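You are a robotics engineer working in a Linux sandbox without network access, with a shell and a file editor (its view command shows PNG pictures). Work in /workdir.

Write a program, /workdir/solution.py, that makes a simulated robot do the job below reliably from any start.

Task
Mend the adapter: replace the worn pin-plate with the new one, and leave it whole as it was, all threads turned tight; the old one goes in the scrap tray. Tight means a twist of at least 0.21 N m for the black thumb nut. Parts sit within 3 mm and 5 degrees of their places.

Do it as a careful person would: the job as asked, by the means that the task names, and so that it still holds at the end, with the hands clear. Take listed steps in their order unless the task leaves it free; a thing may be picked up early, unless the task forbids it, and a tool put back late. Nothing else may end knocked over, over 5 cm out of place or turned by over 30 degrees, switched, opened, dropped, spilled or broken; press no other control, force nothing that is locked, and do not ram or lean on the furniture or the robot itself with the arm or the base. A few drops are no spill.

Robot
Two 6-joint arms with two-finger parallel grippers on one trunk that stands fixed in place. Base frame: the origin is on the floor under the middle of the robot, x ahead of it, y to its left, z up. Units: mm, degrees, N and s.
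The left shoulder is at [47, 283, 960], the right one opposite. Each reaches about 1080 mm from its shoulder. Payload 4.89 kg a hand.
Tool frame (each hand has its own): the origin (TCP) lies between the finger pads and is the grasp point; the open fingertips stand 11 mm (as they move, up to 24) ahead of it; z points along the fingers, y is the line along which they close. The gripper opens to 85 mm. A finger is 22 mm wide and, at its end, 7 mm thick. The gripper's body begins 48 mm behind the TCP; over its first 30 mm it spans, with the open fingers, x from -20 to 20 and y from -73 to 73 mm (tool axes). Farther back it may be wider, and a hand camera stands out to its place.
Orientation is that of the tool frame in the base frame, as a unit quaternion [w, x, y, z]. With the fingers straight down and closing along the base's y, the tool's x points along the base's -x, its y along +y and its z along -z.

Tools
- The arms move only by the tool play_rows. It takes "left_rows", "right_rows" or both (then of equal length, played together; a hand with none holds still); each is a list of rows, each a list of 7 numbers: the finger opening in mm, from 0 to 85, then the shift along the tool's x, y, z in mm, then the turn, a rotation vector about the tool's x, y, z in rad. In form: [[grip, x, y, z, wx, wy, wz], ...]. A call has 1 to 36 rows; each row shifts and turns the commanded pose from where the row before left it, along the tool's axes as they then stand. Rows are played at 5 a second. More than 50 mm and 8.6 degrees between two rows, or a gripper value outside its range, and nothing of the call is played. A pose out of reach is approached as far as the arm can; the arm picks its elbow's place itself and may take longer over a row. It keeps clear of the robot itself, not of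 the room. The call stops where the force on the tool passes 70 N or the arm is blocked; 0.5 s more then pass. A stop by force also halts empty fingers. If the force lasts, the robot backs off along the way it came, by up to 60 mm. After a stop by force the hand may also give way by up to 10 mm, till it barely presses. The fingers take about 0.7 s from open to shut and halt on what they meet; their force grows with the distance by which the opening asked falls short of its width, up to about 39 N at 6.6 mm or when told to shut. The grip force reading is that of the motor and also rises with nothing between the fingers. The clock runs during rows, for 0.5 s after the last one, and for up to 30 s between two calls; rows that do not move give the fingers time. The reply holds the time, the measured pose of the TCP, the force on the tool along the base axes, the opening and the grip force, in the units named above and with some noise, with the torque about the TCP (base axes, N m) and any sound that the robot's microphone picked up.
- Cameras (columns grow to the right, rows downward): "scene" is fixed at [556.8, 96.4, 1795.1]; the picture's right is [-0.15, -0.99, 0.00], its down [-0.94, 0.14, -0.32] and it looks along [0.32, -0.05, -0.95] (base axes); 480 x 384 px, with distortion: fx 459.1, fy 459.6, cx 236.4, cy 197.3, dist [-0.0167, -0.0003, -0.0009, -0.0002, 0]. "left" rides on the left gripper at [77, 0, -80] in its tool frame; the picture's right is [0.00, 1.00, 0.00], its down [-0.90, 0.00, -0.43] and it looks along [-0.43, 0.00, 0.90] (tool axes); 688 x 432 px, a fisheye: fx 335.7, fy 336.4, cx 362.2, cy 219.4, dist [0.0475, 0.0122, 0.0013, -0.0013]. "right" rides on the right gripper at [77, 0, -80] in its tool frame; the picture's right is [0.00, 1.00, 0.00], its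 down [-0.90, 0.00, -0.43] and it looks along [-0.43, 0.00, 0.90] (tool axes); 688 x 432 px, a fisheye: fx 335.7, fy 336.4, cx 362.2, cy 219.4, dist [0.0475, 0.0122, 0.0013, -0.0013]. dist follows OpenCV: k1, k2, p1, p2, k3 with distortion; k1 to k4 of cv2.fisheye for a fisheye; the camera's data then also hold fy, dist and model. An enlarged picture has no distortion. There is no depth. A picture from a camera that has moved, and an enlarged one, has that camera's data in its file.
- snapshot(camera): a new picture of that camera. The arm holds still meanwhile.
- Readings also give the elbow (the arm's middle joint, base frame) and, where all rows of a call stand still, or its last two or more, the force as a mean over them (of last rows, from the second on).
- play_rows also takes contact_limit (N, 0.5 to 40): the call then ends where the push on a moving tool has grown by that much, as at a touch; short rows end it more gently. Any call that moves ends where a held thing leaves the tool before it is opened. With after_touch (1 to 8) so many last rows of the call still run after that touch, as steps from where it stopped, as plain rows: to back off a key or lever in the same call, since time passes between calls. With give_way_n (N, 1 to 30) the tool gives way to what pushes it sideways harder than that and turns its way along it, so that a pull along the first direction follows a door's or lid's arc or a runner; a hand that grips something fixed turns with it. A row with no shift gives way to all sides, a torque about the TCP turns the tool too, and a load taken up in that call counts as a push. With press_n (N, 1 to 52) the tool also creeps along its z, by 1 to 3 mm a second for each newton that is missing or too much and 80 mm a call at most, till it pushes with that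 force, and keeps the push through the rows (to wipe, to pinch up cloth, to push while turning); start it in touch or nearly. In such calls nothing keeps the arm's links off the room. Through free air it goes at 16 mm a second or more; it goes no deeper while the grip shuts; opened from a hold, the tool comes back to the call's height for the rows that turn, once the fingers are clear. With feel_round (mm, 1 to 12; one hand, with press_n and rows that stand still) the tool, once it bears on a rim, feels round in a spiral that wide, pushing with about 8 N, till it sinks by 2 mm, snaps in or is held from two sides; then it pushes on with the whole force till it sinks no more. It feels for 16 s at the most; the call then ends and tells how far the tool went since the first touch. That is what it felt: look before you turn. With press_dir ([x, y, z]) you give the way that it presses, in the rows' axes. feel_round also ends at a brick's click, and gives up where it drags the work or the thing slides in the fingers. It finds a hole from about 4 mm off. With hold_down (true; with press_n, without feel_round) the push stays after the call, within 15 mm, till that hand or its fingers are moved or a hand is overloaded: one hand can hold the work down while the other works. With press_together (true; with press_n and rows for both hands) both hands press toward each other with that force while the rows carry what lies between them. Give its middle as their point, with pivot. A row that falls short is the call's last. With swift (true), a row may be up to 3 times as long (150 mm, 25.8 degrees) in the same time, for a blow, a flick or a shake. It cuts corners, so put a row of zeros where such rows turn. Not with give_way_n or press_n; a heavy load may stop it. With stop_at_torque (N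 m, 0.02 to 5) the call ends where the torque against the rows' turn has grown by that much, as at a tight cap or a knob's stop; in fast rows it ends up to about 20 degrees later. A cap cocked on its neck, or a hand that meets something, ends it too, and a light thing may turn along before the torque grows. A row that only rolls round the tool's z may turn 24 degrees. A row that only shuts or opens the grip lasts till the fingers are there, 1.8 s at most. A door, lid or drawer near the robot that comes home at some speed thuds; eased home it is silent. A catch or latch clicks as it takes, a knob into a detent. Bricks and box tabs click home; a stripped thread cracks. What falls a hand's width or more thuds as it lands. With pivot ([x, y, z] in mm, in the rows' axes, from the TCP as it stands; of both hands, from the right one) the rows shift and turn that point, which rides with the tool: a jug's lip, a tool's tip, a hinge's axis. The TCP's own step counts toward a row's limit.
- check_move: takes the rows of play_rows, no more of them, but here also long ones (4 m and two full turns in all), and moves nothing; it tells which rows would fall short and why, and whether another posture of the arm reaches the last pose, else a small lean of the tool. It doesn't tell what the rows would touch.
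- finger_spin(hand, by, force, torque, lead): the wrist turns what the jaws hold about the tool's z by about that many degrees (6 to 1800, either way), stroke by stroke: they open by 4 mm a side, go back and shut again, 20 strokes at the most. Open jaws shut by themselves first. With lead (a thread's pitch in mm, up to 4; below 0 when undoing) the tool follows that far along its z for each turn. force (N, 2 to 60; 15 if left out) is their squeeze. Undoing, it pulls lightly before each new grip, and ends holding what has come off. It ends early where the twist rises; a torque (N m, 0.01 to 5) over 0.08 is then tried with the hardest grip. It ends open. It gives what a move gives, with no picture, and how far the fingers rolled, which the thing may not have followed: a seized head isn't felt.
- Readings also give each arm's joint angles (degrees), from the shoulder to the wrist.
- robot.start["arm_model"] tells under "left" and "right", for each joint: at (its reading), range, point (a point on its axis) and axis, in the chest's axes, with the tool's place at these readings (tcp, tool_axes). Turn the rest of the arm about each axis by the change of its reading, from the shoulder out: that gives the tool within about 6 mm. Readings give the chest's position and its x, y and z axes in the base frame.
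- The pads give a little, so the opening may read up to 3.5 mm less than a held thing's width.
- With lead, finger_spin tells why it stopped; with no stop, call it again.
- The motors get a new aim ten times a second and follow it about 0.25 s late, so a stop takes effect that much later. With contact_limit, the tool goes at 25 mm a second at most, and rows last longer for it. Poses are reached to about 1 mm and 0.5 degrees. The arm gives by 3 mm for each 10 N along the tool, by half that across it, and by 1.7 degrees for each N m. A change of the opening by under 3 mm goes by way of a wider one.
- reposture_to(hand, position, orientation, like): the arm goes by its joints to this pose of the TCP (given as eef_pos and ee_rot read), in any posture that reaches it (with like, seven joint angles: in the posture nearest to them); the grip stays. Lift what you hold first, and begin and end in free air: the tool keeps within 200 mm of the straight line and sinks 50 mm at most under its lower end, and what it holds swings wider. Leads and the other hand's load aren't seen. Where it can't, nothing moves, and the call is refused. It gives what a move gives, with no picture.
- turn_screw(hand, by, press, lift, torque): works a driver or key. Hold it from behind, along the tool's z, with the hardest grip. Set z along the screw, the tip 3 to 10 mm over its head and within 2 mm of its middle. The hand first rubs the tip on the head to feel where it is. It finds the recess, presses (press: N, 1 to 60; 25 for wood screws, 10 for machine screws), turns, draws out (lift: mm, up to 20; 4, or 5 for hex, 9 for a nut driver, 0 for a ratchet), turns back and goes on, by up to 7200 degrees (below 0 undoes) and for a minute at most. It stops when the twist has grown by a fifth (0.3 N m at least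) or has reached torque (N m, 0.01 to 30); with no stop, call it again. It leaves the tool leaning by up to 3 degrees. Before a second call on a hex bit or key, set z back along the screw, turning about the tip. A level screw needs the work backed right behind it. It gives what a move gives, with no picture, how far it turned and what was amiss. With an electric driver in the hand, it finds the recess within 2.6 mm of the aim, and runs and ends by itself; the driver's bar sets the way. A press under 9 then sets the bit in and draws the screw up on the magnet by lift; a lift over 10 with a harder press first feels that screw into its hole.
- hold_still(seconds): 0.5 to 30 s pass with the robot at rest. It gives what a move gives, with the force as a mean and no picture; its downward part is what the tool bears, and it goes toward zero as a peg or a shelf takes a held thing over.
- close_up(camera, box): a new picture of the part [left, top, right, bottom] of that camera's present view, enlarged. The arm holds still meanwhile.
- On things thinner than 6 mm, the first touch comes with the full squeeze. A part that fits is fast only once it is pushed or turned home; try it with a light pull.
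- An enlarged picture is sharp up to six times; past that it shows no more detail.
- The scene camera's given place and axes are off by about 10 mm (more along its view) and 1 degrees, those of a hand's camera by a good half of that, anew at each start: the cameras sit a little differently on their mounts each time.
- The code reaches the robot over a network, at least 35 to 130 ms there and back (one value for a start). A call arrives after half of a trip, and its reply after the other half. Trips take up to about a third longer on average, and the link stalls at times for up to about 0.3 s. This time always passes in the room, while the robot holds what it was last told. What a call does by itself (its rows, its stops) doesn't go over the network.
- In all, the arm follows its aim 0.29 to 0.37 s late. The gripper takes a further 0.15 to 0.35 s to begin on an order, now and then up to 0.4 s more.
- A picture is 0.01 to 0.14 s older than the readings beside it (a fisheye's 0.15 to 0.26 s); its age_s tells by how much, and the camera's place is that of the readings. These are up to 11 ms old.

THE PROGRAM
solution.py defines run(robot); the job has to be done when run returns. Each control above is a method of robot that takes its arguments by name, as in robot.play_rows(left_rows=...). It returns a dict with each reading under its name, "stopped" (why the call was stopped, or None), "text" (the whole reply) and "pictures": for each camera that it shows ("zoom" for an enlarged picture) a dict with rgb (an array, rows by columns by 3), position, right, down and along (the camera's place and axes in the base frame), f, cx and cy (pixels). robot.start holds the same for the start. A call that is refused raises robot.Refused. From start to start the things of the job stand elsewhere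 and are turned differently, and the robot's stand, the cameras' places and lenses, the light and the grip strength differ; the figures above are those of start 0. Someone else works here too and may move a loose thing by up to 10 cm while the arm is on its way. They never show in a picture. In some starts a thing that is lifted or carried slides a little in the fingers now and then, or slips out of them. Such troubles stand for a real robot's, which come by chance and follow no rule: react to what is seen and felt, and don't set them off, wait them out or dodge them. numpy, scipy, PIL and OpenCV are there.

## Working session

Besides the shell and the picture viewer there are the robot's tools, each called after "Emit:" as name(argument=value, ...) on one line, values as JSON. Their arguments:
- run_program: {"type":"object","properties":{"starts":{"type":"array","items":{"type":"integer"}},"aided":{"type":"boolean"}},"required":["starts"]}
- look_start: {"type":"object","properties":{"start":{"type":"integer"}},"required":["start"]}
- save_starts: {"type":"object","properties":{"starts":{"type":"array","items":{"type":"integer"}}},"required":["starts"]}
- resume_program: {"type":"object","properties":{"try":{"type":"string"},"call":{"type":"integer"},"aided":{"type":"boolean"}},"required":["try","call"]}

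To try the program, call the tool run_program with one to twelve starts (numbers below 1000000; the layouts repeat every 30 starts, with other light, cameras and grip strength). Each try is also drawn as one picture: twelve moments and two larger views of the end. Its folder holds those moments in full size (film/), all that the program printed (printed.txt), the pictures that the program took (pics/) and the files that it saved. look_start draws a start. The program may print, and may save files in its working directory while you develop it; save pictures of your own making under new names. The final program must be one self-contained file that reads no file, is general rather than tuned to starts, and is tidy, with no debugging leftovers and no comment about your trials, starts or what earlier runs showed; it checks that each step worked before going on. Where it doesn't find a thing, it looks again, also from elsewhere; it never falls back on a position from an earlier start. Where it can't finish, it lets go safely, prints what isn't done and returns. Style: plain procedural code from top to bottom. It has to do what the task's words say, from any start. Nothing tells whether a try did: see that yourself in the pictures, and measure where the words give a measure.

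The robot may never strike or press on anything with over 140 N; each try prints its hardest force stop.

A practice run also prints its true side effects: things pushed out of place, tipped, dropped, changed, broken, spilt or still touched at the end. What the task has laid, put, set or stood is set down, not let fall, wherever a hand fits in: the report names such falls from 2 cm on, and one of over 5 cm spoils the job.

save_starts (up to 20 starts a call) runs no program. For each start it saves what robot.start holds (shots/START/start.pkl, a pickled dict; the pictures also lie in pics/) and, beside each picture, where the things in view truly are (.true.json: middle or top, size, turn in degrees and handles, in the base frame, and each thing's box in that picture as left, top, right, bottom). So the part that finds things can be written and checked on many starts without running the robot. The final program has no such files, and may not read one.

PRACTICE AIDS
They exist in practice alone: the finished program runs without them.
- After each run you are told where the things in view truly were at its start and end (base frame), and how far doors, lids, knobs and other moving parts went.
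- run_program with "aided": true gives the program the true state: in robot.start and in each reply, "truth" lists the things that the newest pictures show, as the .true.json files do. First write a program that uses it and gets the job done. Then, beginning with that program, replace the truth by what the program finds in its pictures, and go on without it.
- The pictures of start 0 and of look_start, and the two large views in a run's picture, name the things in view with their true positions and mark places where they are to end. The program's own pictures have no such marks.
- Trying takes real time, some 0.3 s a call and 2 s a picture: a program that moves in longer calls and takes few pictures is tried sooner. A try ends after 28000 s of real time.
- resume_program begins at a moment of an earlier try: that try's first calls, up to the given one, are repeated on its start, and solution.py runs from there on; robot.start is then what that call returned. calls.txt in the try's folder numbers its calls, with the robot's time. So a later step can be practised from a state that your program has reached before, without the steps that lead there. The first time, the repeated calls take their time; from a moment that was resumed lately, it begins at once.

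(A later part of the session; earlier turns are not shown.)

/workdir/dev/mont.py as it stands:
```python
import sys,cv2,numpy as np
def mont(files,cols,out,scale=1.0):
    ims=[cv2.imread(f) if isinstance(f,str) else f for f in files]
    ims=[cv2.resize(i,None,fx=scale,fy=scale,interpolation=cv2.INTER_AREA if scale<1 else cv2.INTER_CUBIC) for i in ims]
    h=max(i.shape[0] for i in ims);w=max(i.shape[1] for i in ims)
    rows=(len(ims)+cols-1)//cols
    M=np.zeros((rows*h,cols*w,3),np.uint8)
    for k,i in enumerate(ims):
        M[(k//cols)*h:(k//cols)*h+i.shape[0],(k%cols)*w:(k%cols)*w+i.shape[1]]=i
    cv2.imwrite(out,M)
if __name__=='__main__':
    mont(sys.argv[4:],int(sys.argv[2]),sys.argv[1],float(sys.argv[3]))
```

```bash
cd /workdir && sed -n 1100,1620p solution.py
```

```text
            note_found(views, name, at)
            review(views)
            return
    raise DeadEnd(f'the {name} is nowhere to be seen')


# ---------------------------------------------------------------- choosing grips

def stands_free(name, held, width, up):
    """Whether the hand, at this pose on a thing, stays above what the thing stands on."""
    hand = apply(held, corners_of(hand_solids(width)))
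    return (hand @ up).min() > (corners_of(solids_of(name)) @ up).min() + 1.3


def way_up(name, held, width):
    """The thing's direction that is up when it is set down with this grip: upright, else on end."""
    along = unit(np.cross(held[:3, 1], UP)) if name in NUTS else np.array([1.0, 0.0, 0.0])
    slant = THINGS[name].get('slant', 0) * UP
    return next((up for up in (UP, unit(slant + along), unit(slant - along))
                 if stands_free(name, held, width, up) and held[:3, 2] @ up < -0.4), None)


def grips_on(name, at):
    """All tool poses on a thing that come from above, each with its width and its drawback."""
    holds = THINGS[name]['holds']
    if name in NUTS:
        level = np.degrees(np.arctan2(at[2, 1], at[2, 0] + 1e-3))
        holds = [(holds[0][0] @ pose(turn=(0, 0, level + yaw)), holds[0][1])
                 for yaw in range(0, 180, 30)]
    for (box, size), swing, yaw in product(holds, range(0, 360, 15), (0, 180)):
        length, width, height = size
        turned = pose(turn=(0, swing, 0)) @ pose(turn=(0, 0, yaw))
        if lean_of(at @ box @ turned) > 62:
            continue
        face = np.array(list(product(np.linspace(-10, 10, 6) * (length > 0), [0],
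                                     np.linspace(-0.45, 0.45, 10) * height)))
        for aside, depth in product((0, 4, -4, 8, -8), (7, 4, 3, 2, 0)):
            on_box = turned @ pose((aside, 0, depth - fingertip(width)))
            x, _, z = apply(inv(on_box), face).T
            missed = np.mean((np.abs(x) > 11) | (z > fingertip(width)))
            for shift in (0, 20, -20, 40, -40, 58, -58):
                if abs(shift) <= length / 2 and missed < 0.72:
                    yield (box @ pose((shift, 0, 0)) @ on_box, width,
                           200 * missed + abs(shift) + abs(aside) - depth)


def ranked_grips(name, at):
    """The grips after which a thing at this pose can be set down; first square over its middle."""
    choices = []
    for held, width, drawback in grips_on(name, at):
        up = way_up(name, held, width) if stands_free(name, held, width, at[2, :3]) else None
        if up is not None:
            leans = lean_of(at @ held) ** 2 + norm(turn_between(-up, held[:3, 2])) ** 2
            wrist = abs(yaw_of(at @ held) % 360 - 170)
            choices.append((drawback + leans / 12 + 900 * (1 - up[2]) + wrist / 20, held, width))
    return [choice[1:] for choice in sorted(choices, key=lambda choice: choice[0])]


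def clear_height(hand, name, tool):
    """How far over this pose at a thing the hand is well clear of all other things."""
    solids, near, height = hand_solids(world['grip'][hand]), obstacles(name), HOVER
    while depths_in(solids, raised(tool, height - 5), near).max() > -5:
        height += 10
    return height


def strokes_on(points, way):
    """Lines of poses on which the shut fingers push these points that way.

    The hand is upright, leans aside, or leans over the points to draw them in from afar.
    """
    foot = np.r_[points[:, :2].mean(0), points[:, 2].min()]
    for (aside, over), yaw in product(((0, 0), (30, 0), (-30, 0), (0, 15), (0, 25)), (0, 180)):
        behind = (points - foot) @ (way - np.tan(np.radians(over)) * UP)
        tip = foot + way * (behind.min() - 16) + (3 + (abs(aside) + over) / 10) * UP
        lean = aside * way + over * np.cross(UP, way)
        start = downward(tip, heading_of(way) + yaw, lean) @ pose(-fingertip(0) * UP)
        yield [pose(length * way) @ start for length in (0, 22, 44, 66)]


def push_free(hand, name):
    """Push a loose thing away from what hems it in, or draw in one end of it if it is far off."""
    at, near = world['at'][name], obstacles(name)
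    points, middle = points_of(name, at), apply(at, middle_of(name))[:2]
    near, far = KDTree(near[near[:, 2] > points[:, 2].min() + 5]), remoteness(hand, middle)
    if is_mounted(name) or near.query(points)[0].min() > 60 and far < 30:
        return
    if far > 30:
        along = points[:, :2] @ at[:2, 0] * np.sign(at[:2, 0] @ (shoulder_of(hand)[:2] - middle))
        points = points[along > along.max() - 28]
    ways = [pose(turn=(yaw_of(at) + yaw) * UP)[:3, 0] for yaw in range(0, 360, 90)]
    ways = [way for way in ways if remoteness(hand, middle + 50 * way[:2]) < max(far - 20, 30)]
    for way in sorted(ways, key=lambda way: -near.query(points + 40 * way)[0].mean()):
        ahead = ((points[:, :2] - middle) @ way[:2]).max() + 70
        column, row = ((middle + ahead * way[:2] - MAP[0, 0]) / CELL).astype(int)
        for stroke in strokes_on(points, way):
            if (world['bare'][row:row + 4, column:column + 4].any()
                    and all(has_room(hand, name, tool, -FINGER_PLAY) for tool in stroke)):
                world['grip'][hand] = 0
                travel(hand, raised(stroke[0], clear_height(hand, name, stroke[0])))
                if not move(hand, stroke[0], 3, contact_limit=4):
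                    move(hand, stroke[-1], 2, contact_limit=12)
                move(hand, raised(tool_of(hand), HOVER), 10)
                return


def start_over(hand, name, why):
    """Give up this attempt at a thing: make room round it, and have it searched for anew."""
    push_free(hand, name)
    lose(name)
    return Trouble(why)


def best_grip(hand, name):
    """The tool's pose on a thing, and the width there, that is best as room and reach allow."""
    at = world['at'][name]
    for held, width in ranked_grips(name, at):
        if (has_room(hand, name, at @ held, width)
                and reaches(hand, raised(at @ held, HOVER if is_mounted(name) else 50))):
            return held, width
    raise start_over(hand, name, f'the fingers cannot get at the {name}')


# ---------------------------------------------------------------- taking and placing

def close_on(hand, name):
    set_grip(hand, 0)
    if not grips(hand):
        release(hand)
        lose(name)
        raise Trouble(f'the fingers have missed the {name}')


def release(hand):
    """Open the fingers and draw them up."""
    world['held'].pop(hand, None)
    set_grip(hand, world['width'][hand] + FINGER_PLAY)
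    move(hand, raised(tool_of(hand), HOVER), 10)


def reach_round(hand, name):
    """Bring the open fingers down on both sides of a thing."""
    held = None

    def over_it():
        nonlocal held
        held, world['width'][hand] = best_grip(hand, name)
        world['grip'][hand] = world['width'][hand] + FINGER_PLAY
        tool, entry = world['at'][name] @ held, THINGS[name]['entry'] * is_mounted(name)
        return raised(tool, max(entry, clear_height(hand, name, tool)))

    hover(hand, [carrier_of(name)] * is_mounted(name) + [name], over_it)
    grip = world['at'][name] @ held
    align(hand, raised(grip, clear_height(hand, name, grip) - 5), 1.2)
    if move(hand, grip, 3, contact_limit=4) and not agree(tool_of(hand), grip, 2.5, 3):
        release(hand)
        raise start_over(hand, name, f'the fingers have met something over the {name}')
    align(hand, grip, 0.6)


def lift_off(hand, name, rise):
    """Draw the held thing gently up; if it sticks, put it back."""
    start = tool_of(hand)[2, 3]
    if lower(hand, -max(rise, 8), 4, 8) or pull_on(hand) > 8:
        lower(hand, tool_of(hand)[2, 3] - start, 2, 12)
        release(hand)
        raise start_over(hand, name, f'the {name} has stuck')


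def rise_off_posts(name):
    return THINGS[name]['entry'] + 3 - height_over(name, seat_of(name))


def take(hand, name):
    """Grip a thing and lift it, clear of the adapter; a nut on its thread is turned off first."""
    reach_round(hand, name)
    depths = depths_in(solids_of(name), world['at'][name], points_of('base', world['at']['base']))
    on_adapter = is_mounted(name) or depths.max() > -3
    if is_mounted(name) and name in NUTS:
        unscrew(hand, name)
    else:
        close_on(hand, name)
    world['held'][hand] = name
    lift_off(hand, name, rise_off_posts(name) * on_adapter)


def hold_of(hand):
    """The tool's pose on the thing that it holds."""
    return inv(world['at'][world['held'][hand]]) @ tool_of(hand)


def is_held_square(hand):
    """Whether the fingers hold the thing deep enough, from above and near its middle."""
    name, held = world['held'][hand], hold_of(hand)
    tip = apply(inv(THINGS[name]['holds'][0][0]) @ held, (0, 0, fingertip(world['width'][hand])))
    return lean_of(held) < 8 and tip[2] < 2.5 and norm(tip[:2]) < (1.8 if name in NUTS else 25)


def set_down(hand, place):
    """Lower the held thing onto a place till it bears, and let go."""
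    name = world['held'][hand]
    move(hand, raised(place, height_over(name, place)) @ hold_of(hand), 10)
    if not lower(hand, height_over(name, place) - 9, 4):
        lower(hand, 20, 1)
    height = height_over(name, place)
    if height > 15:
        world['bare'][norm(MAP - place[:2, 3], axis=2) < 75] = False
        raise Trouble(f'the {name} has met something on its way down')
    release(hand)
    world['at'].update(with_riders(name, place))
    if abs(height) > 3:
        lose(name)


def parking_place(hand, hands):
    """Where the held thing can be set down and taken again: its cell, turn and margin, or None.

    Places well within reach come first, as the thing may be moved while it lies there.
    """
    name, held, width = world['held'][hand], hold_of(hand), world['width'][hand]
    near = world['at']['base'][:2, 3] + ((-150, -150) if name == 'worn pin-plate' else (-30, 180))
    cost = norm(MAP - near, axis=2) + 3 * np.maximum(remoteness(hand, MAP) + 50, 0)
    up = way_up(name, held @ pose((0, 0, -3)), width)
    stood = pose(turn=turn_between(UP if up is None else up, UP)) @ pose(-middle_of(name))
    stood = raised(stood, -points_of(name, stood)[:, 2].min())
    closing = (stood @ held)[:3, 1]
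    for margin, heading in product((50, 42, 35, 25), (0, 180, 90, 45, 135)):
        turned = pose(turn=(0, 0, heading - heading_of(closing))) @ stood
        free = free_cells(name, turned, hands, margin + 30 * (tilt_of(stood) > 45))
        later = [grip for grip in ranked_grips(name, turned)[:10] if way_up(name, *grip) is UP]
        for cell in np.argwhere(free)[np.argsort(cost[free])][:6000:100]:
            place = pose((*MAP[tuple(cell)], world['bench'] + 2)) @ turned
            if has_room(hand, name, place @ held, width) and any(
                    has_room(hand, name, place @ grip, wide) for grip, wide in later):
                return tuple(cell), turned, margin
    return None


def park(hand, name, hands=()):
    """Set the held thing down on bare bench near the adapter, within reach of these hands too."""
    hands = (hand, *hands)
    for lookout in lookouts(hand):
        room = parking_place(hand, hands)
        if room is None:
            travel(hand, lookout)
            wide_view(hand)
            continue
        cell, turned, margin = room
        place = pose((*MAP[cell], world['bench'])) @ turned
        travel(hand, raised(place, 40) @ hold_of(hand))
        measure_held(hand)
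        wide_view(hand)
        if free_cells(name, turned, hands, margin - 20)[cell]:
            set_down(hand, place)
            return
    raise Trouble(f'there is no room on the bench for the {name}')


def pass_on(hand, name):
    """Lay the held thing where the other hand can take it."""
    park(hand, name, [HELPER])


def is_passed_on(name):
    return lies_flat(name) and stretch(HELPER, world['at'][name][:2, 3]) < 5


def scrap(hand, name):
    """Lay the held thing on the floor of the scrap tray."""
    def place():
        return pointed_like(world['at'][name], raised(world['at']['scrap tray'], TRAY_FLOOR))

    if lean_of(hold_of(hand)) > 8 or abs(hold_of(hand)[0, 3]) > 45:
        park(hand, name)
        return
    hover(hand, ['scrap tray'], lambda: raised(place(), 42) @ hold_of(hand))
    measure_held(hand)
    set_down(hand, place())
    move(hand, raised(tool_of(hand), 80))
    if name in world['at'] and not confirm(hand, name):
        lose(name)


def is_scrapped(name):
    x, y, z = apply(inv(world['at']['scrap tray']), points_of(name, world['at'][name])).T
    return np.abs(x).max() < 99 and np.abs(y).max() < 59 and z.min() < TRAY_FLOOR + 3


def over_seat(name, height):
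    """The pose of a part this far over its seat; a nut keeps the yaw that it has."""
    seat = raised(seat_of(name), height)
    return pose(seat[:3, 3], (0, 0, yaw_of(world['at'][name]))) if name in NUTS else seat


def slide_on(hand, name, bearing):
    """Lower the held part over the posts till it bears less than this high over its seat.

    Where it catches on a tip or a shoulder, the hand feels round for the way on.
    """
    height = THINGS[name]['entry']
    for _ in range(5):
        if not measure_held(hand) or not is_held_square(hand):
            break
        align(hand, over_seat(name, height + 2.5) @ hold_of(hand))
        lower(hand, height - bearing + 9, 1)
        if height_over(name, seat_of(name)) > bearing:
            feel_down(hand)
            measure_held(hand)
        height = height_over(name, seat_of(name))
        if height < bearing:
            return True
    return False


def fit(hand, name):
    """Put the held part in its place on the adapter, or else lay it aside for a new grip."""
    if is_held_square(hand):
        hover(hand, [carrier_of(name)],
              lambda: over_seat(name, THINGS[name]['entry'] + CLEAR) @ hold_of(hand))
        if name in NUTS:
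            roll(hand, -WRIST - wrist_of(hand))
        if slide_on(hand, name, THREAD + 2 if name in NUTS else 3):
            if name in NUTS:
                screw_down(hand, name)
            release(hand)
            world['at'].update(with_riders(name, over_seat(name, 0)))
            if not confirm(hand, name) or not is_seated(name):
                lose(name)
            return
        print(f'The {name} has not gone on; it is gripped anew.')
        lift_off(hand, name, rise_off_posts(name))
    park(hand, name)


def is_fitted(name):
    return is_seated(name) and (name not in NUTS or name in world['tight'])


# ---------------------------------------------------------------- the nuts

def new_stroke(hand, name, wrist, height):
    """Let go of a nut that is this far up its thread, roll the wrist to there and grip anew."""
    width = world['width'][hand]
    world['at'][name] = raised(seat_of(name), height)
    set_grip(hand, width + FINGER_PLAY)
    roll(hand, wrist - wrist_of(hand))
    middle = apply(world['at'][name], (0, 0, 3.5 + fingertip(width)))
    move(hand, downward(middle, yaw_of(tool_of(hand))))
    close_on(hand, name)


def on_thread(hand):
    """Whether the gripped nut resists a light pull; if it doesn't, it is lifted a little."""
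    free = tool_of(hand)[2, 3] + 4
    for _ in range(10):
        if tool_of(hand)[2, 3] > free:
            return False
        move(hand, raised(tool_of(hand), 1.5))
        if pull_on(hand) > 3.5:
            break
    move(hand, raised(tool_of(hand), -1.5))
    return True


def unscrew(hand, name):
    """Turn a nut off its thread, stroke by stroke, and keep it in the fingers."""
    height = np.clip(height_over(name, seat_of(name)), 0, THREAD)
    world['tight'].discard(name)
    for _ in range(14):
        new_stroke(hand, name, WRIST, height)
        if roll(hand, -2 * WRIST, PITCH, stop_at_torque=0.8):
            break
        height = min(height + PITCH * 2 * WRIST / 360, THREAD)
        if height == THREAD and not on_thread(hand):
            depth = 3.5 + fingertip(world['width'][hand])
            world['at'][name] = tool_of(hand) @ pose((0, 0, depth), (180, 0, 0))
            return
    release(hand)
    raise Trouble(f'the {name} does not come off')


def screw_down(hand, name):
    """Start the held nut on its thread, run it down and turn it tight.

    The adapter stands loose and may slide as the nut is started, so it is located anew then.
    """
    height, middle = THREAD, inv(hold_of(hand))[:3, 3]
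    for stroke in range(14):
        start = wrist_of(hand)
        lead, about = (2 * PITCH, middle) if stroke == 0 else (PITCH, (0, 0, 0))
        stopped = roll(hand, WRIST - start, lead, about, stop_at_torque=0.12)
        height = max(height - PITCH * (wrist_of(hand) - start) / 360, 0)
        if stroke == 0:
            if not on_thread(hand):
                raise Trouble(f'the {name} has not caught its thread')
            del world['held'][hand]
            confirm(hand, 'base')
        if stopped and height < 2.5 and tighten(hand, name):
            world['tight'].add(name)
            return
        new_stroke(hand, name, -WRIST, height)
    release(hand)
    raise Trouble(f'the {name} does not get tight')


def tighten(hand, name):
    """Turn a nut that has come down on, in small steps. Returns whether it is tight."""
    if wrist_of(hand) > WRIST - 90:
        new_stroke(hand, name, 0, 0)
    twists = [0.0] * 3
    while len(twists) < 21 and np.mean(twists[-4:]) < TWIST_AIM:
        roll(hand, 5, PITCH)
        twists.append(world['read'][hand + '_moment'][2])
    print(f'The {name} takes {np.mean(twists[-4:]):.2f} N m.')
    return np.mean(twists[-4:]) > TWIST_ENOUGH


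# ---------------------------------------------------------------- the job

def begin(robot):
    world.update(robot=robot, read=dict(robot.start), lens=robot.start['pictures'], gain={},
                 mount={}, grip={WORKER: 85, HELPER: 85}, width={}, held={}, at={}, lost={},
                 tight=set(), bench=BENCH_GUESS, bare=np.zeros(MAP.shape[:2], bool))
    for hand in (WORKER, HELPER):
        camera = np.eye(4)
        camera[:3] = np.transpose([world['lens'][hand][key]
                                   for key in ('right', 'down', 'along', 'position')])
        mount = inv(tool_of(hand)) @ camera
        world['mount'][hand] = pose(mount[:3, 3], turn_of(mount))


def rest(hand):
    travel(hand, downward(RESTS[hand], 180))


def survey():
    """Find the adapter and the new pin-plate, and see where the bench is bare."""
    rest(HELPER)
    calibrate(WORKER, AS_FOUND)
    travel(WORKER, lookouts(WORKER)[1])
    spot(wide_view(WORKER), 'scrap tray')
    find(WORKER, 'new pin-plate')


def bring(hand, name, put, is_done):
    """Take a thing and put it in the given way; after a mishap, go on from where things are.

    A board that has come off its pins is laid aside first.
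    """
    for _ in range(14):
        try:
            for thing in list(world['lost']):
                search(hand, thing)
            if hand not in world['held']:
                if not is_seated('board') and not lies_flat('board'):
                    take(hand, 'board')
                elif is_done(name):
                    return
                else:
                    take(hand, name)
            if world['held'][hand] == name:
                put(hand, name)
            else:
                park(hand, 'board')
        except DeadEnd:
            raise
        except Trouble as trouble:
            print(f'Trying again: {trouble}.')
    raise Trouble(f'the {name} could not be put in place')


def inspect():
    """Look the adapter over: every part has to be on its seat."""
    look_at_adapter()
    for name in MENDED[1:]:
        if not is_fitted(name):
            raise Trouble(f'the {name} is not in its place')
    rest(WORKER)


def clear_away():
    """Have the other hand take the worn plate to the scrap tray."""
    calibrate(HELPER, ['worn pin-plate'])
    find(HELPER, 'scrap tray')
    bring(HELPER, 'worn pin-plate', scrap, is_scrapped)
    rest(HELPER)


def give_up(hand):
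    """Set down whatever the hand holds, let go and withdraw."""
    with suppress(Trouble):
        if hand in world['held']:
            park(hand, world['held'][hand])
    with suppress(Trouble):
        if hand in world['held']:
            lower(hand, tool_of(hand)[2, 3] - world['bench'], 3)
        if world['grip'][hand] == 0:
            release(hand)
        rest(hand)


def run(robot):
    steps = [('find the adapter and the new pin-plate', survey)]
    steps += [(f'take off the {name}', bring, WORKER, name, park, lies_flat)
              for name in NUTS + ('bridge', 'guide plate', 'worn pin-plate')]
    steps += [(f'fit the {name}', bring, WORKER, name, fit, is_fitted) for name in MENDED[1:]]
    steps += [('pass the worn pin-plate to the other hand',
               bring, WORKER, 'worn pin-plate', pass_on, is_passed_on),
              ('check the adapter', inspect),
              ('put the worn pin-plate in the scrap tray', clear_away)]
    begin(robot)
    for index, (_, step, *arguments) in enumerate(steps):
        try:
            step(*arguments)
        except Trouble as trouble:
            give_up(WORKER)
            give_up(HELPER)
            print(f'Stopped: {trouble}. Not done:', '; '.join(left[0] for left in steps[index:]))
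            return
    print('The adapter is mended and tight, and the worn pin-plate is in the scrap tray.')
```

```bash
cd /workdir && ls runs/039_start86/pics | grep png | tr '\n' ' '; echo; wc -l runs/039_start86/calls.txt; sed -n 150,330p runs/039_start86/calls.txt | cut -c1-110
```

```text
000_left.png 000_right.png 000_scene.png 004_left.png 007_left.png 008_zoom.png 010_left.png 011_zoom.png 014_left.png 015_zoom.png 018_left.png 019_zoom.png 022_left.png 025_left.png 029_zoom.png 030_zoom.png 090_zoom.png 091_left.png 101_zoom.png 102_zoom.png 162_zoom.png 163_left.png 172_zoom.png 173_zoom.png 179_zoom.png 180_left.png 189_zoom.png 190_zoom.png 197_zoom.png 198_left.png 207_zoom.png 208_zoom.png 215_zoom.png 216_left.png 225_zoom.png 236_zoom.png 237_zoom.png 243_zoom.png 247_zoom.png 264_left.png 267_left.png 270_left.png 273_left.png 277_left.png 280_left.png 283_left.png 286_left.png 290_zoom.png 299_left.png 302_left.png 305_left.png 309_left.png 312_left.png 315_left.png 318_left.png 321_left.png 325_zoom.png 338_left.png 341_left.png 344_left.png 347_left.png 351_zoom.png 358_left.png 361_left.png 364_left.png 367_left.png 371_zoom.png 378_left.png 381_left.png 384_left.png 387_left.png 391_zoom.png 398_left.png 401_left.png 404_left.png 407_left.png 411_zoom.png 418_left.png 421_left.png 424_left.png 427_left.png 431_zoom.png 438_left.png 441_left.png 444_left.png 447_left.png 451_zoom.png 458_left.png 461_left.png 464_left.png 467_left.png 470_zoom.png 478_left.png 481_left.png 484_left.png 487_left.png 490_zoom.png 498_left.png 501_left.png 504_left.png 507_left.png 510_zoom.png 517_left.png 520_left.png 523_left.png 527_left.png 530_zoom.png 537_left.png 540_left.png 543_left.png 546_left.png 550_zoom.png 
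498 runs/039_start86/calls.txt
150 331.2 s play_rows
151 331.4 s check_move
152 334.8 s play_rows
153 334.8 s close_up
154 335.0 s close_up
155 337.1 s play_rows
156 339.6 s play_rows
157 341.3 s play_rows
158 345.5 s play_rows
159 351.3 s play_rows
160 351.4 s close_up
161 351.5 s snapshot
162 353.1 s play_rows
163 356.1 s play_rows
164 359.0 s play_rows
165 360.7 s play_rows
166 362.5 s play_rows
167 362.7 s check_move
168 366.6 s play_rows
169 366.7 s close_up
170 366.9 s close_up
171 369.0 s play_rows
172 371.6 s play_rows
173 374.0 s play_rows
174 378.7 s play_rows
175 386.6 s play_rows
176 386.7 s close_up
177 386.8 s snapshot
178 388.4 s play_rows
179 391.3 s play_rows
180 394.0 s play_rows
181 396.0 s play_rows
182 397.7 s play_rows
183 397.9 s check_move
184 401.9 s play_rows
185 401.9 s close_up
186 403.4 s play_rows
187 405.9 s play_rows
188 407.3 s play_rows
189 408.6 s play_rows
190 409.9 s play_rows
191 411.3 s play_rows
192 413.7 s play_rows
193 415.4 s play_rows
194 423.1 s play_rows
195 423.2 s close_up
196 423.3 s close_up
197 424.7 s play_rows
198 432.7 s play_rows
199 440.2 s play_rows
200 442.3 s play_rows
201 444.1 s play_rows
202 444.3 s close_up
203 444.5 s check_move
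204 448.6 s play_rows
205 448.7 s close_up
206 450.2 s play_rows
207 452.7 s play_rows
208 454.0 s play_rows
209 455.4 s play_rows
210 456.7 s play_rows
211 458.0 s play_rows
212 459.4 s play_rows
213 460.7 s play_rows
214 462.1 s play_rows
215 464.8 s play_rows
216 466.5 s play_rows
217 468.5 s play_rows
218 470.6 s play_rows
219 470.7 s check_move
220 475.5 s play_rows
221 475.5 s snapshot
222 476.1 s check_move
223 478.8 s play_rows
224 478.9 s snapshot
225 479.5 s check_move
226 482.6 s play_rows
227 482.7 s snapshot
228 483.1 s check_move
229 486.3 s play_rows
230 486.3 s snapshot
231 498.7 s check_move
232 501.5 s play_rows
233 501.5 s snapshot
234 502.1 s check_move
235 505.0 s play_rows
236 505.1 s snapshot
237 505.7 s check_move
238 508.9 s play_rows
239 508.9 s snapshot
240 509.4 s check_move
241 512.8 s play_rows
242 512.8 s snapshot
243 525.1 s check_move
244 529.8 s play_rows
245 529.9 s close_up
246 531.4 s play_rows
247 533.9 s play_rows
248 535.6 s play_rows
249 537.4 s play_rows
250 541.5 s play_rows
251 543.6 s play_rows
252 543.7 s check_move
253 548.6 s play_rows
254 548.7 s snapshot
255 549.3 s check_move
256 552.2 s play_rows
257 552.3 s snapshot
258 552.9 s check_move
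259 556.0 s play_rows
260 556.1 s snapshot
261 556.6 s check_move
262 559.7 s play_rows
263 559.8 s snapshot
264 571.8 s check_move
265 574.7 s play_rows
266 574.8 s snapshot
267 575.3 s check_move
268 578.0 s play_rows
269 578.1 s snapshot
270 578.7 s check_move
271 581.8 s play_rows
272 581.9 s snapshot
273 582.4 s check_move
274 585.6 s play_rows
275 585.6 s snapshot
276 597.3 s check_move
277 603.7 s play_rows
278 603.7 s close_up
279 605.1 s play_rows
280 606.8 s play_rows
281 608.1 s play_rows
282 609.9 s play_rows
283 617.9 s play_rows
284 619.0 s play_rows
285 621.9 s play_rows
286 629.7 s play_rows
287 631.4 s play_rows
288 631.5 s check_move
289 636.0 s play_rows
290 636.1 s snapshot
291 636.6 s check_move
292 639.6 s play_rows
293 639.6 s snapshot
294 640.2 s check_move
295 643.3 s play_rows
296 643.4 s snapshot
297 643.8 s check_move
298 647.0 s play_rows
299 647.0 s snapshot
300 658.3 s check_move
301 665.1 s play_rows
302 665.1 s close_up
303 666.6 s play_rows
304 668.2 s play_rows
305 669.5 s play_rows
306 671.3 s play_rows
307 671.4 s check_move
308 677.5 s play_rows
309 677.6 s snapshot
310 678.1 s check_move
311 681.0 s play_rows
312 681.1 s snapshot
313 681.7 s check_move
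314 684.9 s play_rows
315 684.9 s snapshot
316 685.4 s check_move
317 688.5 s play_rows
318 688.6 s snapshot
319 700.9 s check_move
320 707.6 s play_rows
321 707.7 s close_up
322 709.1 s play_rows
323 710.8 s play_rows
324 712.2 s play_rows
325 713.9 s play_rows
326 714.0 s check_move
327 720.1 s play_rows
328 720.2 s snapshot
329 720.8 s check_move
330 723.7 s play_rows
```

```bash
cd /workdir && P=runs/039_start86/pics; python dev/mont.py dev/m86.png 3 0.9 $P/247_zoom.png $P/264_left.png $P/277_left.png $P/290_zoom.png $P/299_left.png $P/312_left.png $P/325_zoom.png $P/338_left.png $P/351_zoom.png $P/371_zoom.png $P/537_left.png $P/550_zoom.png; cat dev/rp.py; cat dev/build.py
```

```text
"""offline access to the pictures of a run without hook"""
exec(open('dev/off.py').read())
import json,glob
class _R: pass
def open_run(d):
    global RUN,GIVEN
    RUN=d; r=_R(); r.start=pickle.load(open('shots/%s/start.pkl'%d.split('start')[1],'rb')); begin(r); GIVEN=world['mount']['left'].copy()
def pic(n,width=85):
    f=glob.glob('%s/pics/%03d_*.json'%(RUN,n))[0]; j=json.load(open(f)); j['rgb']=np.ascontiguousarray(cv2.imread(f[:-4]+'png')[...,::-1])
    C=np.eye(4); C[:3]=np.transpose([j[k] for k in ('right','down','along','position')]); T=C@inv(GIVEN); T=pose(T[:3,3],turn_of(T))
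    world['read']['left_eef_pos']=T[:3,3]; world['read']['left_ee_rot']=np.roll(Rotation.from_matrix(T[:3,:3]).as_quat(),1); world['read']['left_width']=width
    return j
def view(n,width=85): return view_from('left',pic(n,width))
def feed(ns,width=85):
    """make travel and the picture calls take these pictures in turn"""
    global travel,call
    q=list(ns)
    def travel(hand,end):
        if q: pic(q[0],width)
    def call(control,**k):
        if control=='check_move': return {'text':''}
        p=pic(q.pop(0),width); return {'pictures':{'left':p,'zoom':p}}
def shw(T): return np.r_[T[:3, 3], turn_of(T @ pose(turn=(0, 0, -yaw_of(T))))[:2], yaw_of(T)].round(1)
"""build.py [final] | [until N] | [rundir-prefix step [until]]"""
import os,sys,glob,base64,zlib,re
src=''.join(open(f).read().rstrip()+'\n\n\n' for f in sorted(glob.glob('src/*.py'))).rstrip()+'\n'
a=sys.argv[1:]
if a[:1]!=['final']:
    st,fr,un=[],0,99
    if a[:1]==['until']: un=int(a[1])
    elif a:
        fr=int(a[1]); un=int(a[2]) if len(a)>2 else 99
        for d in sorted(sum([glob.glob(x) for x in a[0].split(',')],[])):
            if not os.path.exists(f'{d}/state{fr:02d}.pkl'): continue
            calls=[int(l.split()[0]) for l in open(d+'/log.txt') if f'STEP {fr} ' in l][0]; print(d,'resume at call',calls)
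            st.append((calls,base64.b64encode(zlib.compress(open(f'{d}/state{fr:02d}.pkl','rb').read())).decode()))
    if os.environ.get('EXTRA'): src+='\n'+open(os.environ['EXTRA']).read()
    src+=f'\n_STATE={st!r}\n_FROM={fr}\n_UNTIL={un}\n_DROPS={os.environ.get("DROPS","{}")}\n'+open('dev/hook.py').read()
open('solution.py','w').write(src); compile(src,'solution.py','exec')
print(len(src.split('\n')),'lines',len(src),'bytes')
```

View /workdir/dev/m86.png

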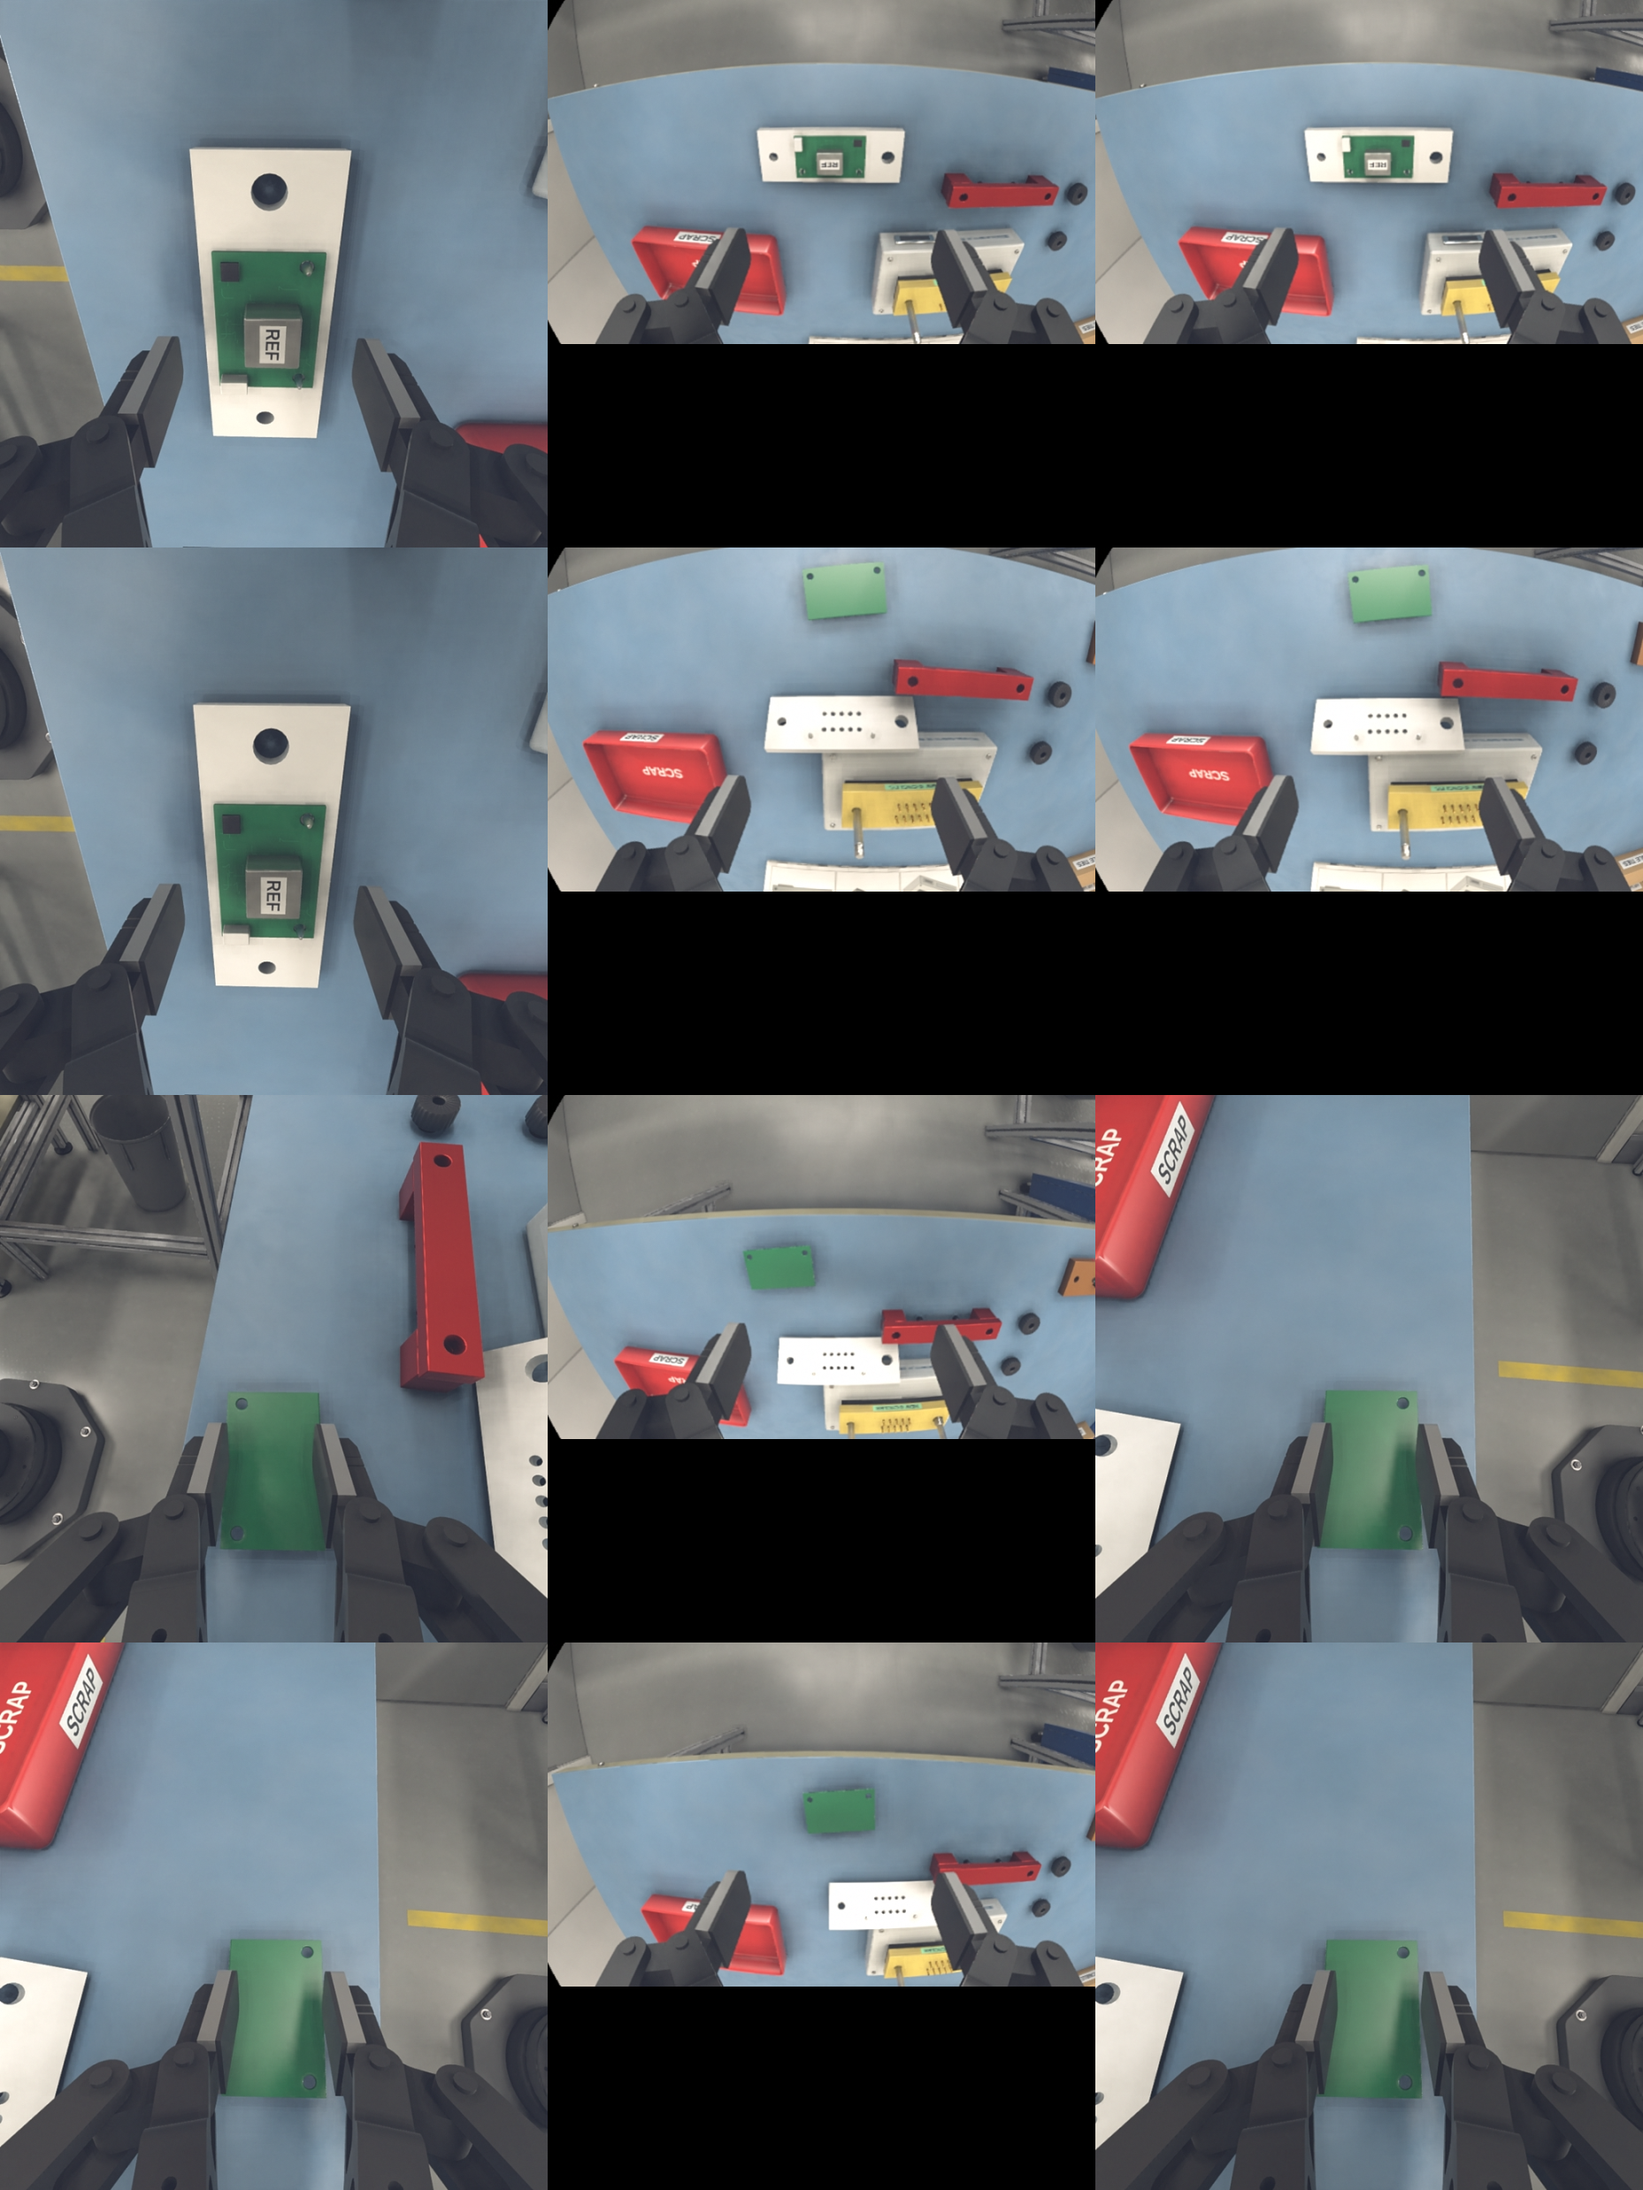

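```bash
cd /workdir && cat dev/hook.py; cat dev/off.py; cat dev/ed.py; cat dev/lg.sh; ls dev/extra*; ls shots; nproc
```

```text
# ======== development hook
import pickle as _pk, time as _tm, base64 as _b64, zlib as _zl, sys as _sys
np.set_printoptions(suppress=True, precision=2, linewidth=200)
_G = dict(n=0, pic=0, step=0, t0=_tm.time(), truth={}, log=[], depth=0)
def _log(*a):
    with open('log.txt', 'a') as f: print('%4d %6.1f' % (_G['n'], world.get('read', {}).get('time', 0)), *a, file=f)
def _show(T): return np.r_[T[:3, 3], turn_of(T @ pose(turn=(0, 0, -yaw_of(T))))[:2], yaw_of(T)].round(2)
_print = print
def print(*a, **k):
    _print(*a, **k)
    if 'file' not in k: _log('PRINT', *a)
_call = call
def _maybe_drop(k):
    h = 'right' if 'right_rows' in k else 'left'
    if not _DROPS or h not in world['held']: return
    if 'plan' not in _G:
        _G['rng'] = np.random.default_rng(int(world['mount']['left'][:3, 3].sum() * 1e5) % 100003)
        _G['plan'] = set(_G['rng'].choice(_DROPS['steps'], _DROPS['n'], replace=False).tolist()); _log('DROPPLAN', _G['plan'])
    if _G['step'] in _G['plan']:
        _G['plan'].discard(_G['step']); rows = k[h + '_rows']; i = _DROPS.get('row', _G['rng'].integers(max(1, len(rows) - 2)))
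        k[h + '_rows'] = rows[:i] + [[min(85, world['width'][h] + 14)] + r[1:] for r in rows[i:i + 3]]; _log('DROP row', i, 'of', len(rows))
def call(control, **k):
    if _tm.time() - _G['t0'] > 4200 or world['read'].get('time', 0) > 2600: _log('GUARD'); raise SystemExit
    if control == 'play_rows' and _sys._getframe(2).f_code.co_name == 'travel': _maybe_drop(k)
    r = _call(control, **k); _G['n'] += 1
    for t in r.get('truth', []):
        if 'centre' in t: _G['truth'].setdefault(t['name'], [])
    if 'truth' in r: _G['last'] = r['truth']
    if control in ('play_rows', 'hold_still'):
        h = 'right' if 'right_rows' in k else 'left'
        extra = [l for l in r['text'].split('\n') if not l.startswith(('left', 'right', 'chest', 'time'))]
        _log('  ', _sys._getframe(2).f_code.co_name, _sys._getframe(3).f_code.co_name, h[0], len(k.get(h + '_rows', [])), r[h + '_eef_pos'], coordinates(h, tool_of(h))[3:6].round(1), 'q', r[h + '_joint angles'][6], 'F', r[h + '_ft_force'], 'Mz', r[h + '_moment'][2], 'w', r[h + '_width'], *[e[:400] for e in extra])
    if control == 'check_move' and 'fall short' in r['text']: _log('   check:', r['text'][:100])
    return r
def _overlay(view, guess, tag):
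    im = cv2.convertScaleAbs(view['rgb'][..., ::-1].copy(), alpha=1.2)
    if guess:
        for v, P, n, e, f in match_edges([view], list(guess), {**world['at'], **guess}, 2):
            for (x, y), ok in zip(project(v, P), f): cv2.circle(im, (int(x * 16), int(y * 16)), 20, (0, 255, 0) if ok else (255, 0, 255), -1, cv2.LINE_AA, 4)
    cv2.putText(im, tag, (5, 25), 0, 0.7, (0, 255, 255), 2)
    return im
_TN = {'base': 'adapter base', 'worn pin-plate': 'worn pin-plate', 'new pin-plate': 'pin-plate', 'guide plate': 'white guide plate', 'board': 'green reference board', 'bridge': 'red hold-down bridge', 'first nut': 'black thumb nut', 'second nut': 'black thumb nut', 'scrap tray': 'scrap tray'}
_best = best_fit
def best_fit(views, guesses, freedom, *a, **k):
    view = views[0]; guesses = list(guesses); q, fit_ = _best(views, guesses, freedom, *a, **k); _G['pic'] += 1
    who = _sys._getframe(1).f_code.co_name; name = next(iter(fit_), '-'); tag = '%03d %s %s %.2f' % (_G['pic'], who, name, q)
    tr = [(t['centre'], t['yaw'], t['tilt']) for t in _G.get('last', []) if t['name'] == _TN.get(name) and 'centre' in t]
    _log('FIT', tag, len(guesses), _show(fit_[name]) if fit_ else '', 'd', _show(inv(guesses[0][name]) @ fit_[name]) if fit_ else '', *tr)
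    cv2.imwrite('f%03d.jpg' % _G['pic'], _overlay(view, fit_, tag))
    v = {k: x for k, x in view.items() if k not in ('smooth', 'fingers', 'rgb')}; v['png'] = cv2.imencode('.png', view['rgb'])[1]; v['width'] = world['read'][view['hand'] + '_width']
    _pk.dump(dict(view=v, guesses=guesses, freedom=freedom, world=_state(False), truth=_G.get('last')), open('f%03d.pkl' % _G['pic'], 'wb'))
    return q, fit_
def _pack(view):
    v = {k: x for k, x in view.items() if k not in ('smooth', 'fingers', 'rgb')}; v['png'] = cv2.imencode('.png', view['rgb'])[1]; v['width'] = world['read'][view['hand'] + '_width']; return v
_recognise = recognise
def recognise(views, name, place):
    _G['pic'] += 1; t0 = _tm.time()
    _pk.dump(dict(views=[_pack(v) for v in views], name=name, place=place, world=_state(False), truth=_G.get('last')), open('x%03d.pkl' % _G['pic'], 'wb'))
    at = _recognise(views, name, place); ok = at is not None
    g = {name: at} if ok else {}
    tr = [(t['centre'], t['yaw'], t['tilt']) for t in _G.get('last', []) if t['name'] == _TN.get(name) and 'centre' in t]
    _log('EXAMINE %03d' % _G['pic'], name, place, ok, *((apply(at, middle_of(name)), 'yaw %.0f tilt %.0f e %.2f' % (yaw_of(at), tilt_of(at), edge_evidence(views, name, at).mean())) if ok else ()), *tr, '%.0fs' % (_tm.time() - t0))
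    cv2.imwrite('x%03d.jpg' % _G['pic'], np.hstack([_overlay(v, g, name) for v in views[:2]]))
    return at
def _state(full=True):
    s = {k: v for k, v in world.items() if k not in ('robot', 'read', 'lens') and (full or k != 'bare')}
    if full:
        s['lens'] = {h: dict(p, rgb=np.zeros_like(p['rgb'])) for h, p in world['lens'].items()}
        s['read'] = {k: v for k, v in world['read'].items() if k != 'pictures'}
    return s
def _step(f):
    def g(*a, **k):
        if _G['depth']: return f(*a, **k)
        _G['step'] += 1
        if _G['step'] < _FROM: return
        if _G['step'] > _UNTIL: raise SystemExit
        _log('STEP', _G['step'], f.__name__, *[x for x in a if isinstance(x, str)], 'wall %.0f' % (_tm.time() - _G['t0']))
        _pk.dump(_state(), open('state%02d.pkl' % _G['step'], 'wb'))
        _G['depth'] += 1
        try: return f(*a, **k)
        finally: _G['depth'] -= 1
    return g
for _n in ('survey', 'bring', 'inspect', 'clear_away'):
    if _n in globals(): globals()[_n] = _step(globals()[_n])
_begin = begin
def begin(robot):
    if not _STATE: return _begin(robot)
    _G['n'], s = min(((n, _pk.loads(_zl.decompress(_b64.b64decode(s)))) for n, s in _STATE), key=lambda p: norm(np.subtract(p[1]['read']['left_eef_pos'], robot.start['left_eef_pos'])) + norm(np.subtract(p[1]['read']['right_eef_pos'], robot.start['right_eef_pos'])))
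    world.update(s, robot=robot); world['read'].update(robot.start)
_run = run
def run(robot):
    try: _run(robot)
    except SystemExit: pass
    _log('END wall %.0f' % (_tm.time() - _G['t0']))
import pickle,sys,time,glob
for f in sorted(glob.glob('src/*.py')): exec(compile(open(f).read(),f,'exec'))
sys.path.insert(0,'dev'); from mont import mont
np.set_printoptions(suppress=True,precision=2,linewidth=200)
M0=np.eye(4); M0[:3,:3]=Rotation.from_euler('ZXY',[90,-25.46,0],degrees=True).as_matrix(); M0[:3,3]=[77,0,-80]
world.update(mount={'left':M0.copy(),'right':M0.copy()},at={},held={},bench=740.)
RUNS=sorted(glob.glob('runs/0*/data.pkl'))
def prep(p):
    p.update(fingers=finger_solids(p['width']),smooth=cv2.GaussianBlur(p['rgb'].astype(np.float32)/120,(0,0),0.9)); return p
def data(f):
    D,TR=pickle.load(open(f,'rb')); return {k:prep(v) for k,v in D.items()},TR
def load(f):
    p=pickle.load(open(f,'rb')); r=p['read']; q=r['left_ee_rot']; T=np.eye(4); T[:3,:3]=Rotation.from_quat([*q[1:],q[0]]).as_matrix(); T[:3,3]=r['left_eef_pos']
    p.update(tool=T,hand='left',width=r['left_width']); return prep(p)
def bgr(v): return v['rgb'][...,::-1].copy()
def draw(view,guess):
    im=cv2.convertScaleAbs(bgr(view),alpha=1.2)
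    for v,P,n,e,f in match_edges([view],list(guess),{**world['at'],**guess},2):
        for (x,y),ok in zip(project(v,P),f): cv2.circle(im,(int(x*16),int(y*16)),24,(0,255,0) if ok else (255,0,255),-1,cv2.LINE_AA,4)
    return im
def show(T): return np.r_[T[:3,3],turn_of(T@pose(turn=(0,0,-yaw_of(T))))[:2],yaw_of(T)]
def loadfit(f):
    d=pickle.load(open(f,'rb')); v=d['view']; v['rgb']=cv2.imdecode(v['png'],1); prep(v); world.update(d['world']); return v,d
def fits(pattern,runs='runs/011*'):
    import re
    for r in sorted(glob.glob(runs)):
        step=0;seen=set()
        for l in open(r+'/log.txt'):
            if 'STEP' in l: step=int(l.split()[3])
            if 'FIT' in l and re.search(pattern,l) and step not in seen:
                seen.add(step); yield f"{r}/f{l.split()[3]}.pkl",step
def resid(v,name,reach=6):
    sc=world['at']; P,n=contour(v,name,sc); px=project(v,P); off,ok=nearest_edges(v,px,n,reach)
    d=(P-camera_of(v)[:3,3])@camera_of(v)[:3,2]; L=apply(inv(sc[name]),P)
    nw=(n@camera_of(v)[:3,:2].T)@sc[name][:3,:3]
    return L[ok],(off*d/v['f'])[ok],nw[ok]
def sub(f,a,b):
    f={'a':'src/a_geom.py','b':'src/b_vision.py','c':'src/c_motion.py','d':'src/d_find.py','e':'src/e_handle.py','f':'src/f_job.py'}.get(f,f)
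    s=open(f).read(); assert s.count(a)==1,(f,a,s.count(a)); open(f,'w').write(s.replace(a,b))
#!/bin/bash
# lg.sh run step [grep]
awk "/STEP $2 /{p=1;print;next} /STEP/{p=0} p" runs/$1/log.txt | sed 's/  */ /g; s/stopped in row \([0-9]*\) ([a-z]* hand): the force on.*/TOUCH\1/; s/stopped in row \([0-9]*\) ([a-z]* hand): the torque.*/TORQUE\1/; s/ move / /; s/,//g' | grep -E "${3:-.}" | cut -c1-${4:-170}
dev/extra1.py
dev/extra2.py
dev/extra3.py
dev/extra4.py
dev/extra5.py
dev/extra6.py
0
1
10
11
12
13
14
15
16
17
18
19
2
20
21
22
23
24
25
26
27
28
29
3
33
34
39
4
42
45
46
47
48
5
6
62
63
7
8
9
2
```

Emit:
save_starts(starts=[86])

```text
shots/86: start.pkl, pics/000_scene.true.json, pics/000_right.true.json, pics/000_left.true.json
```

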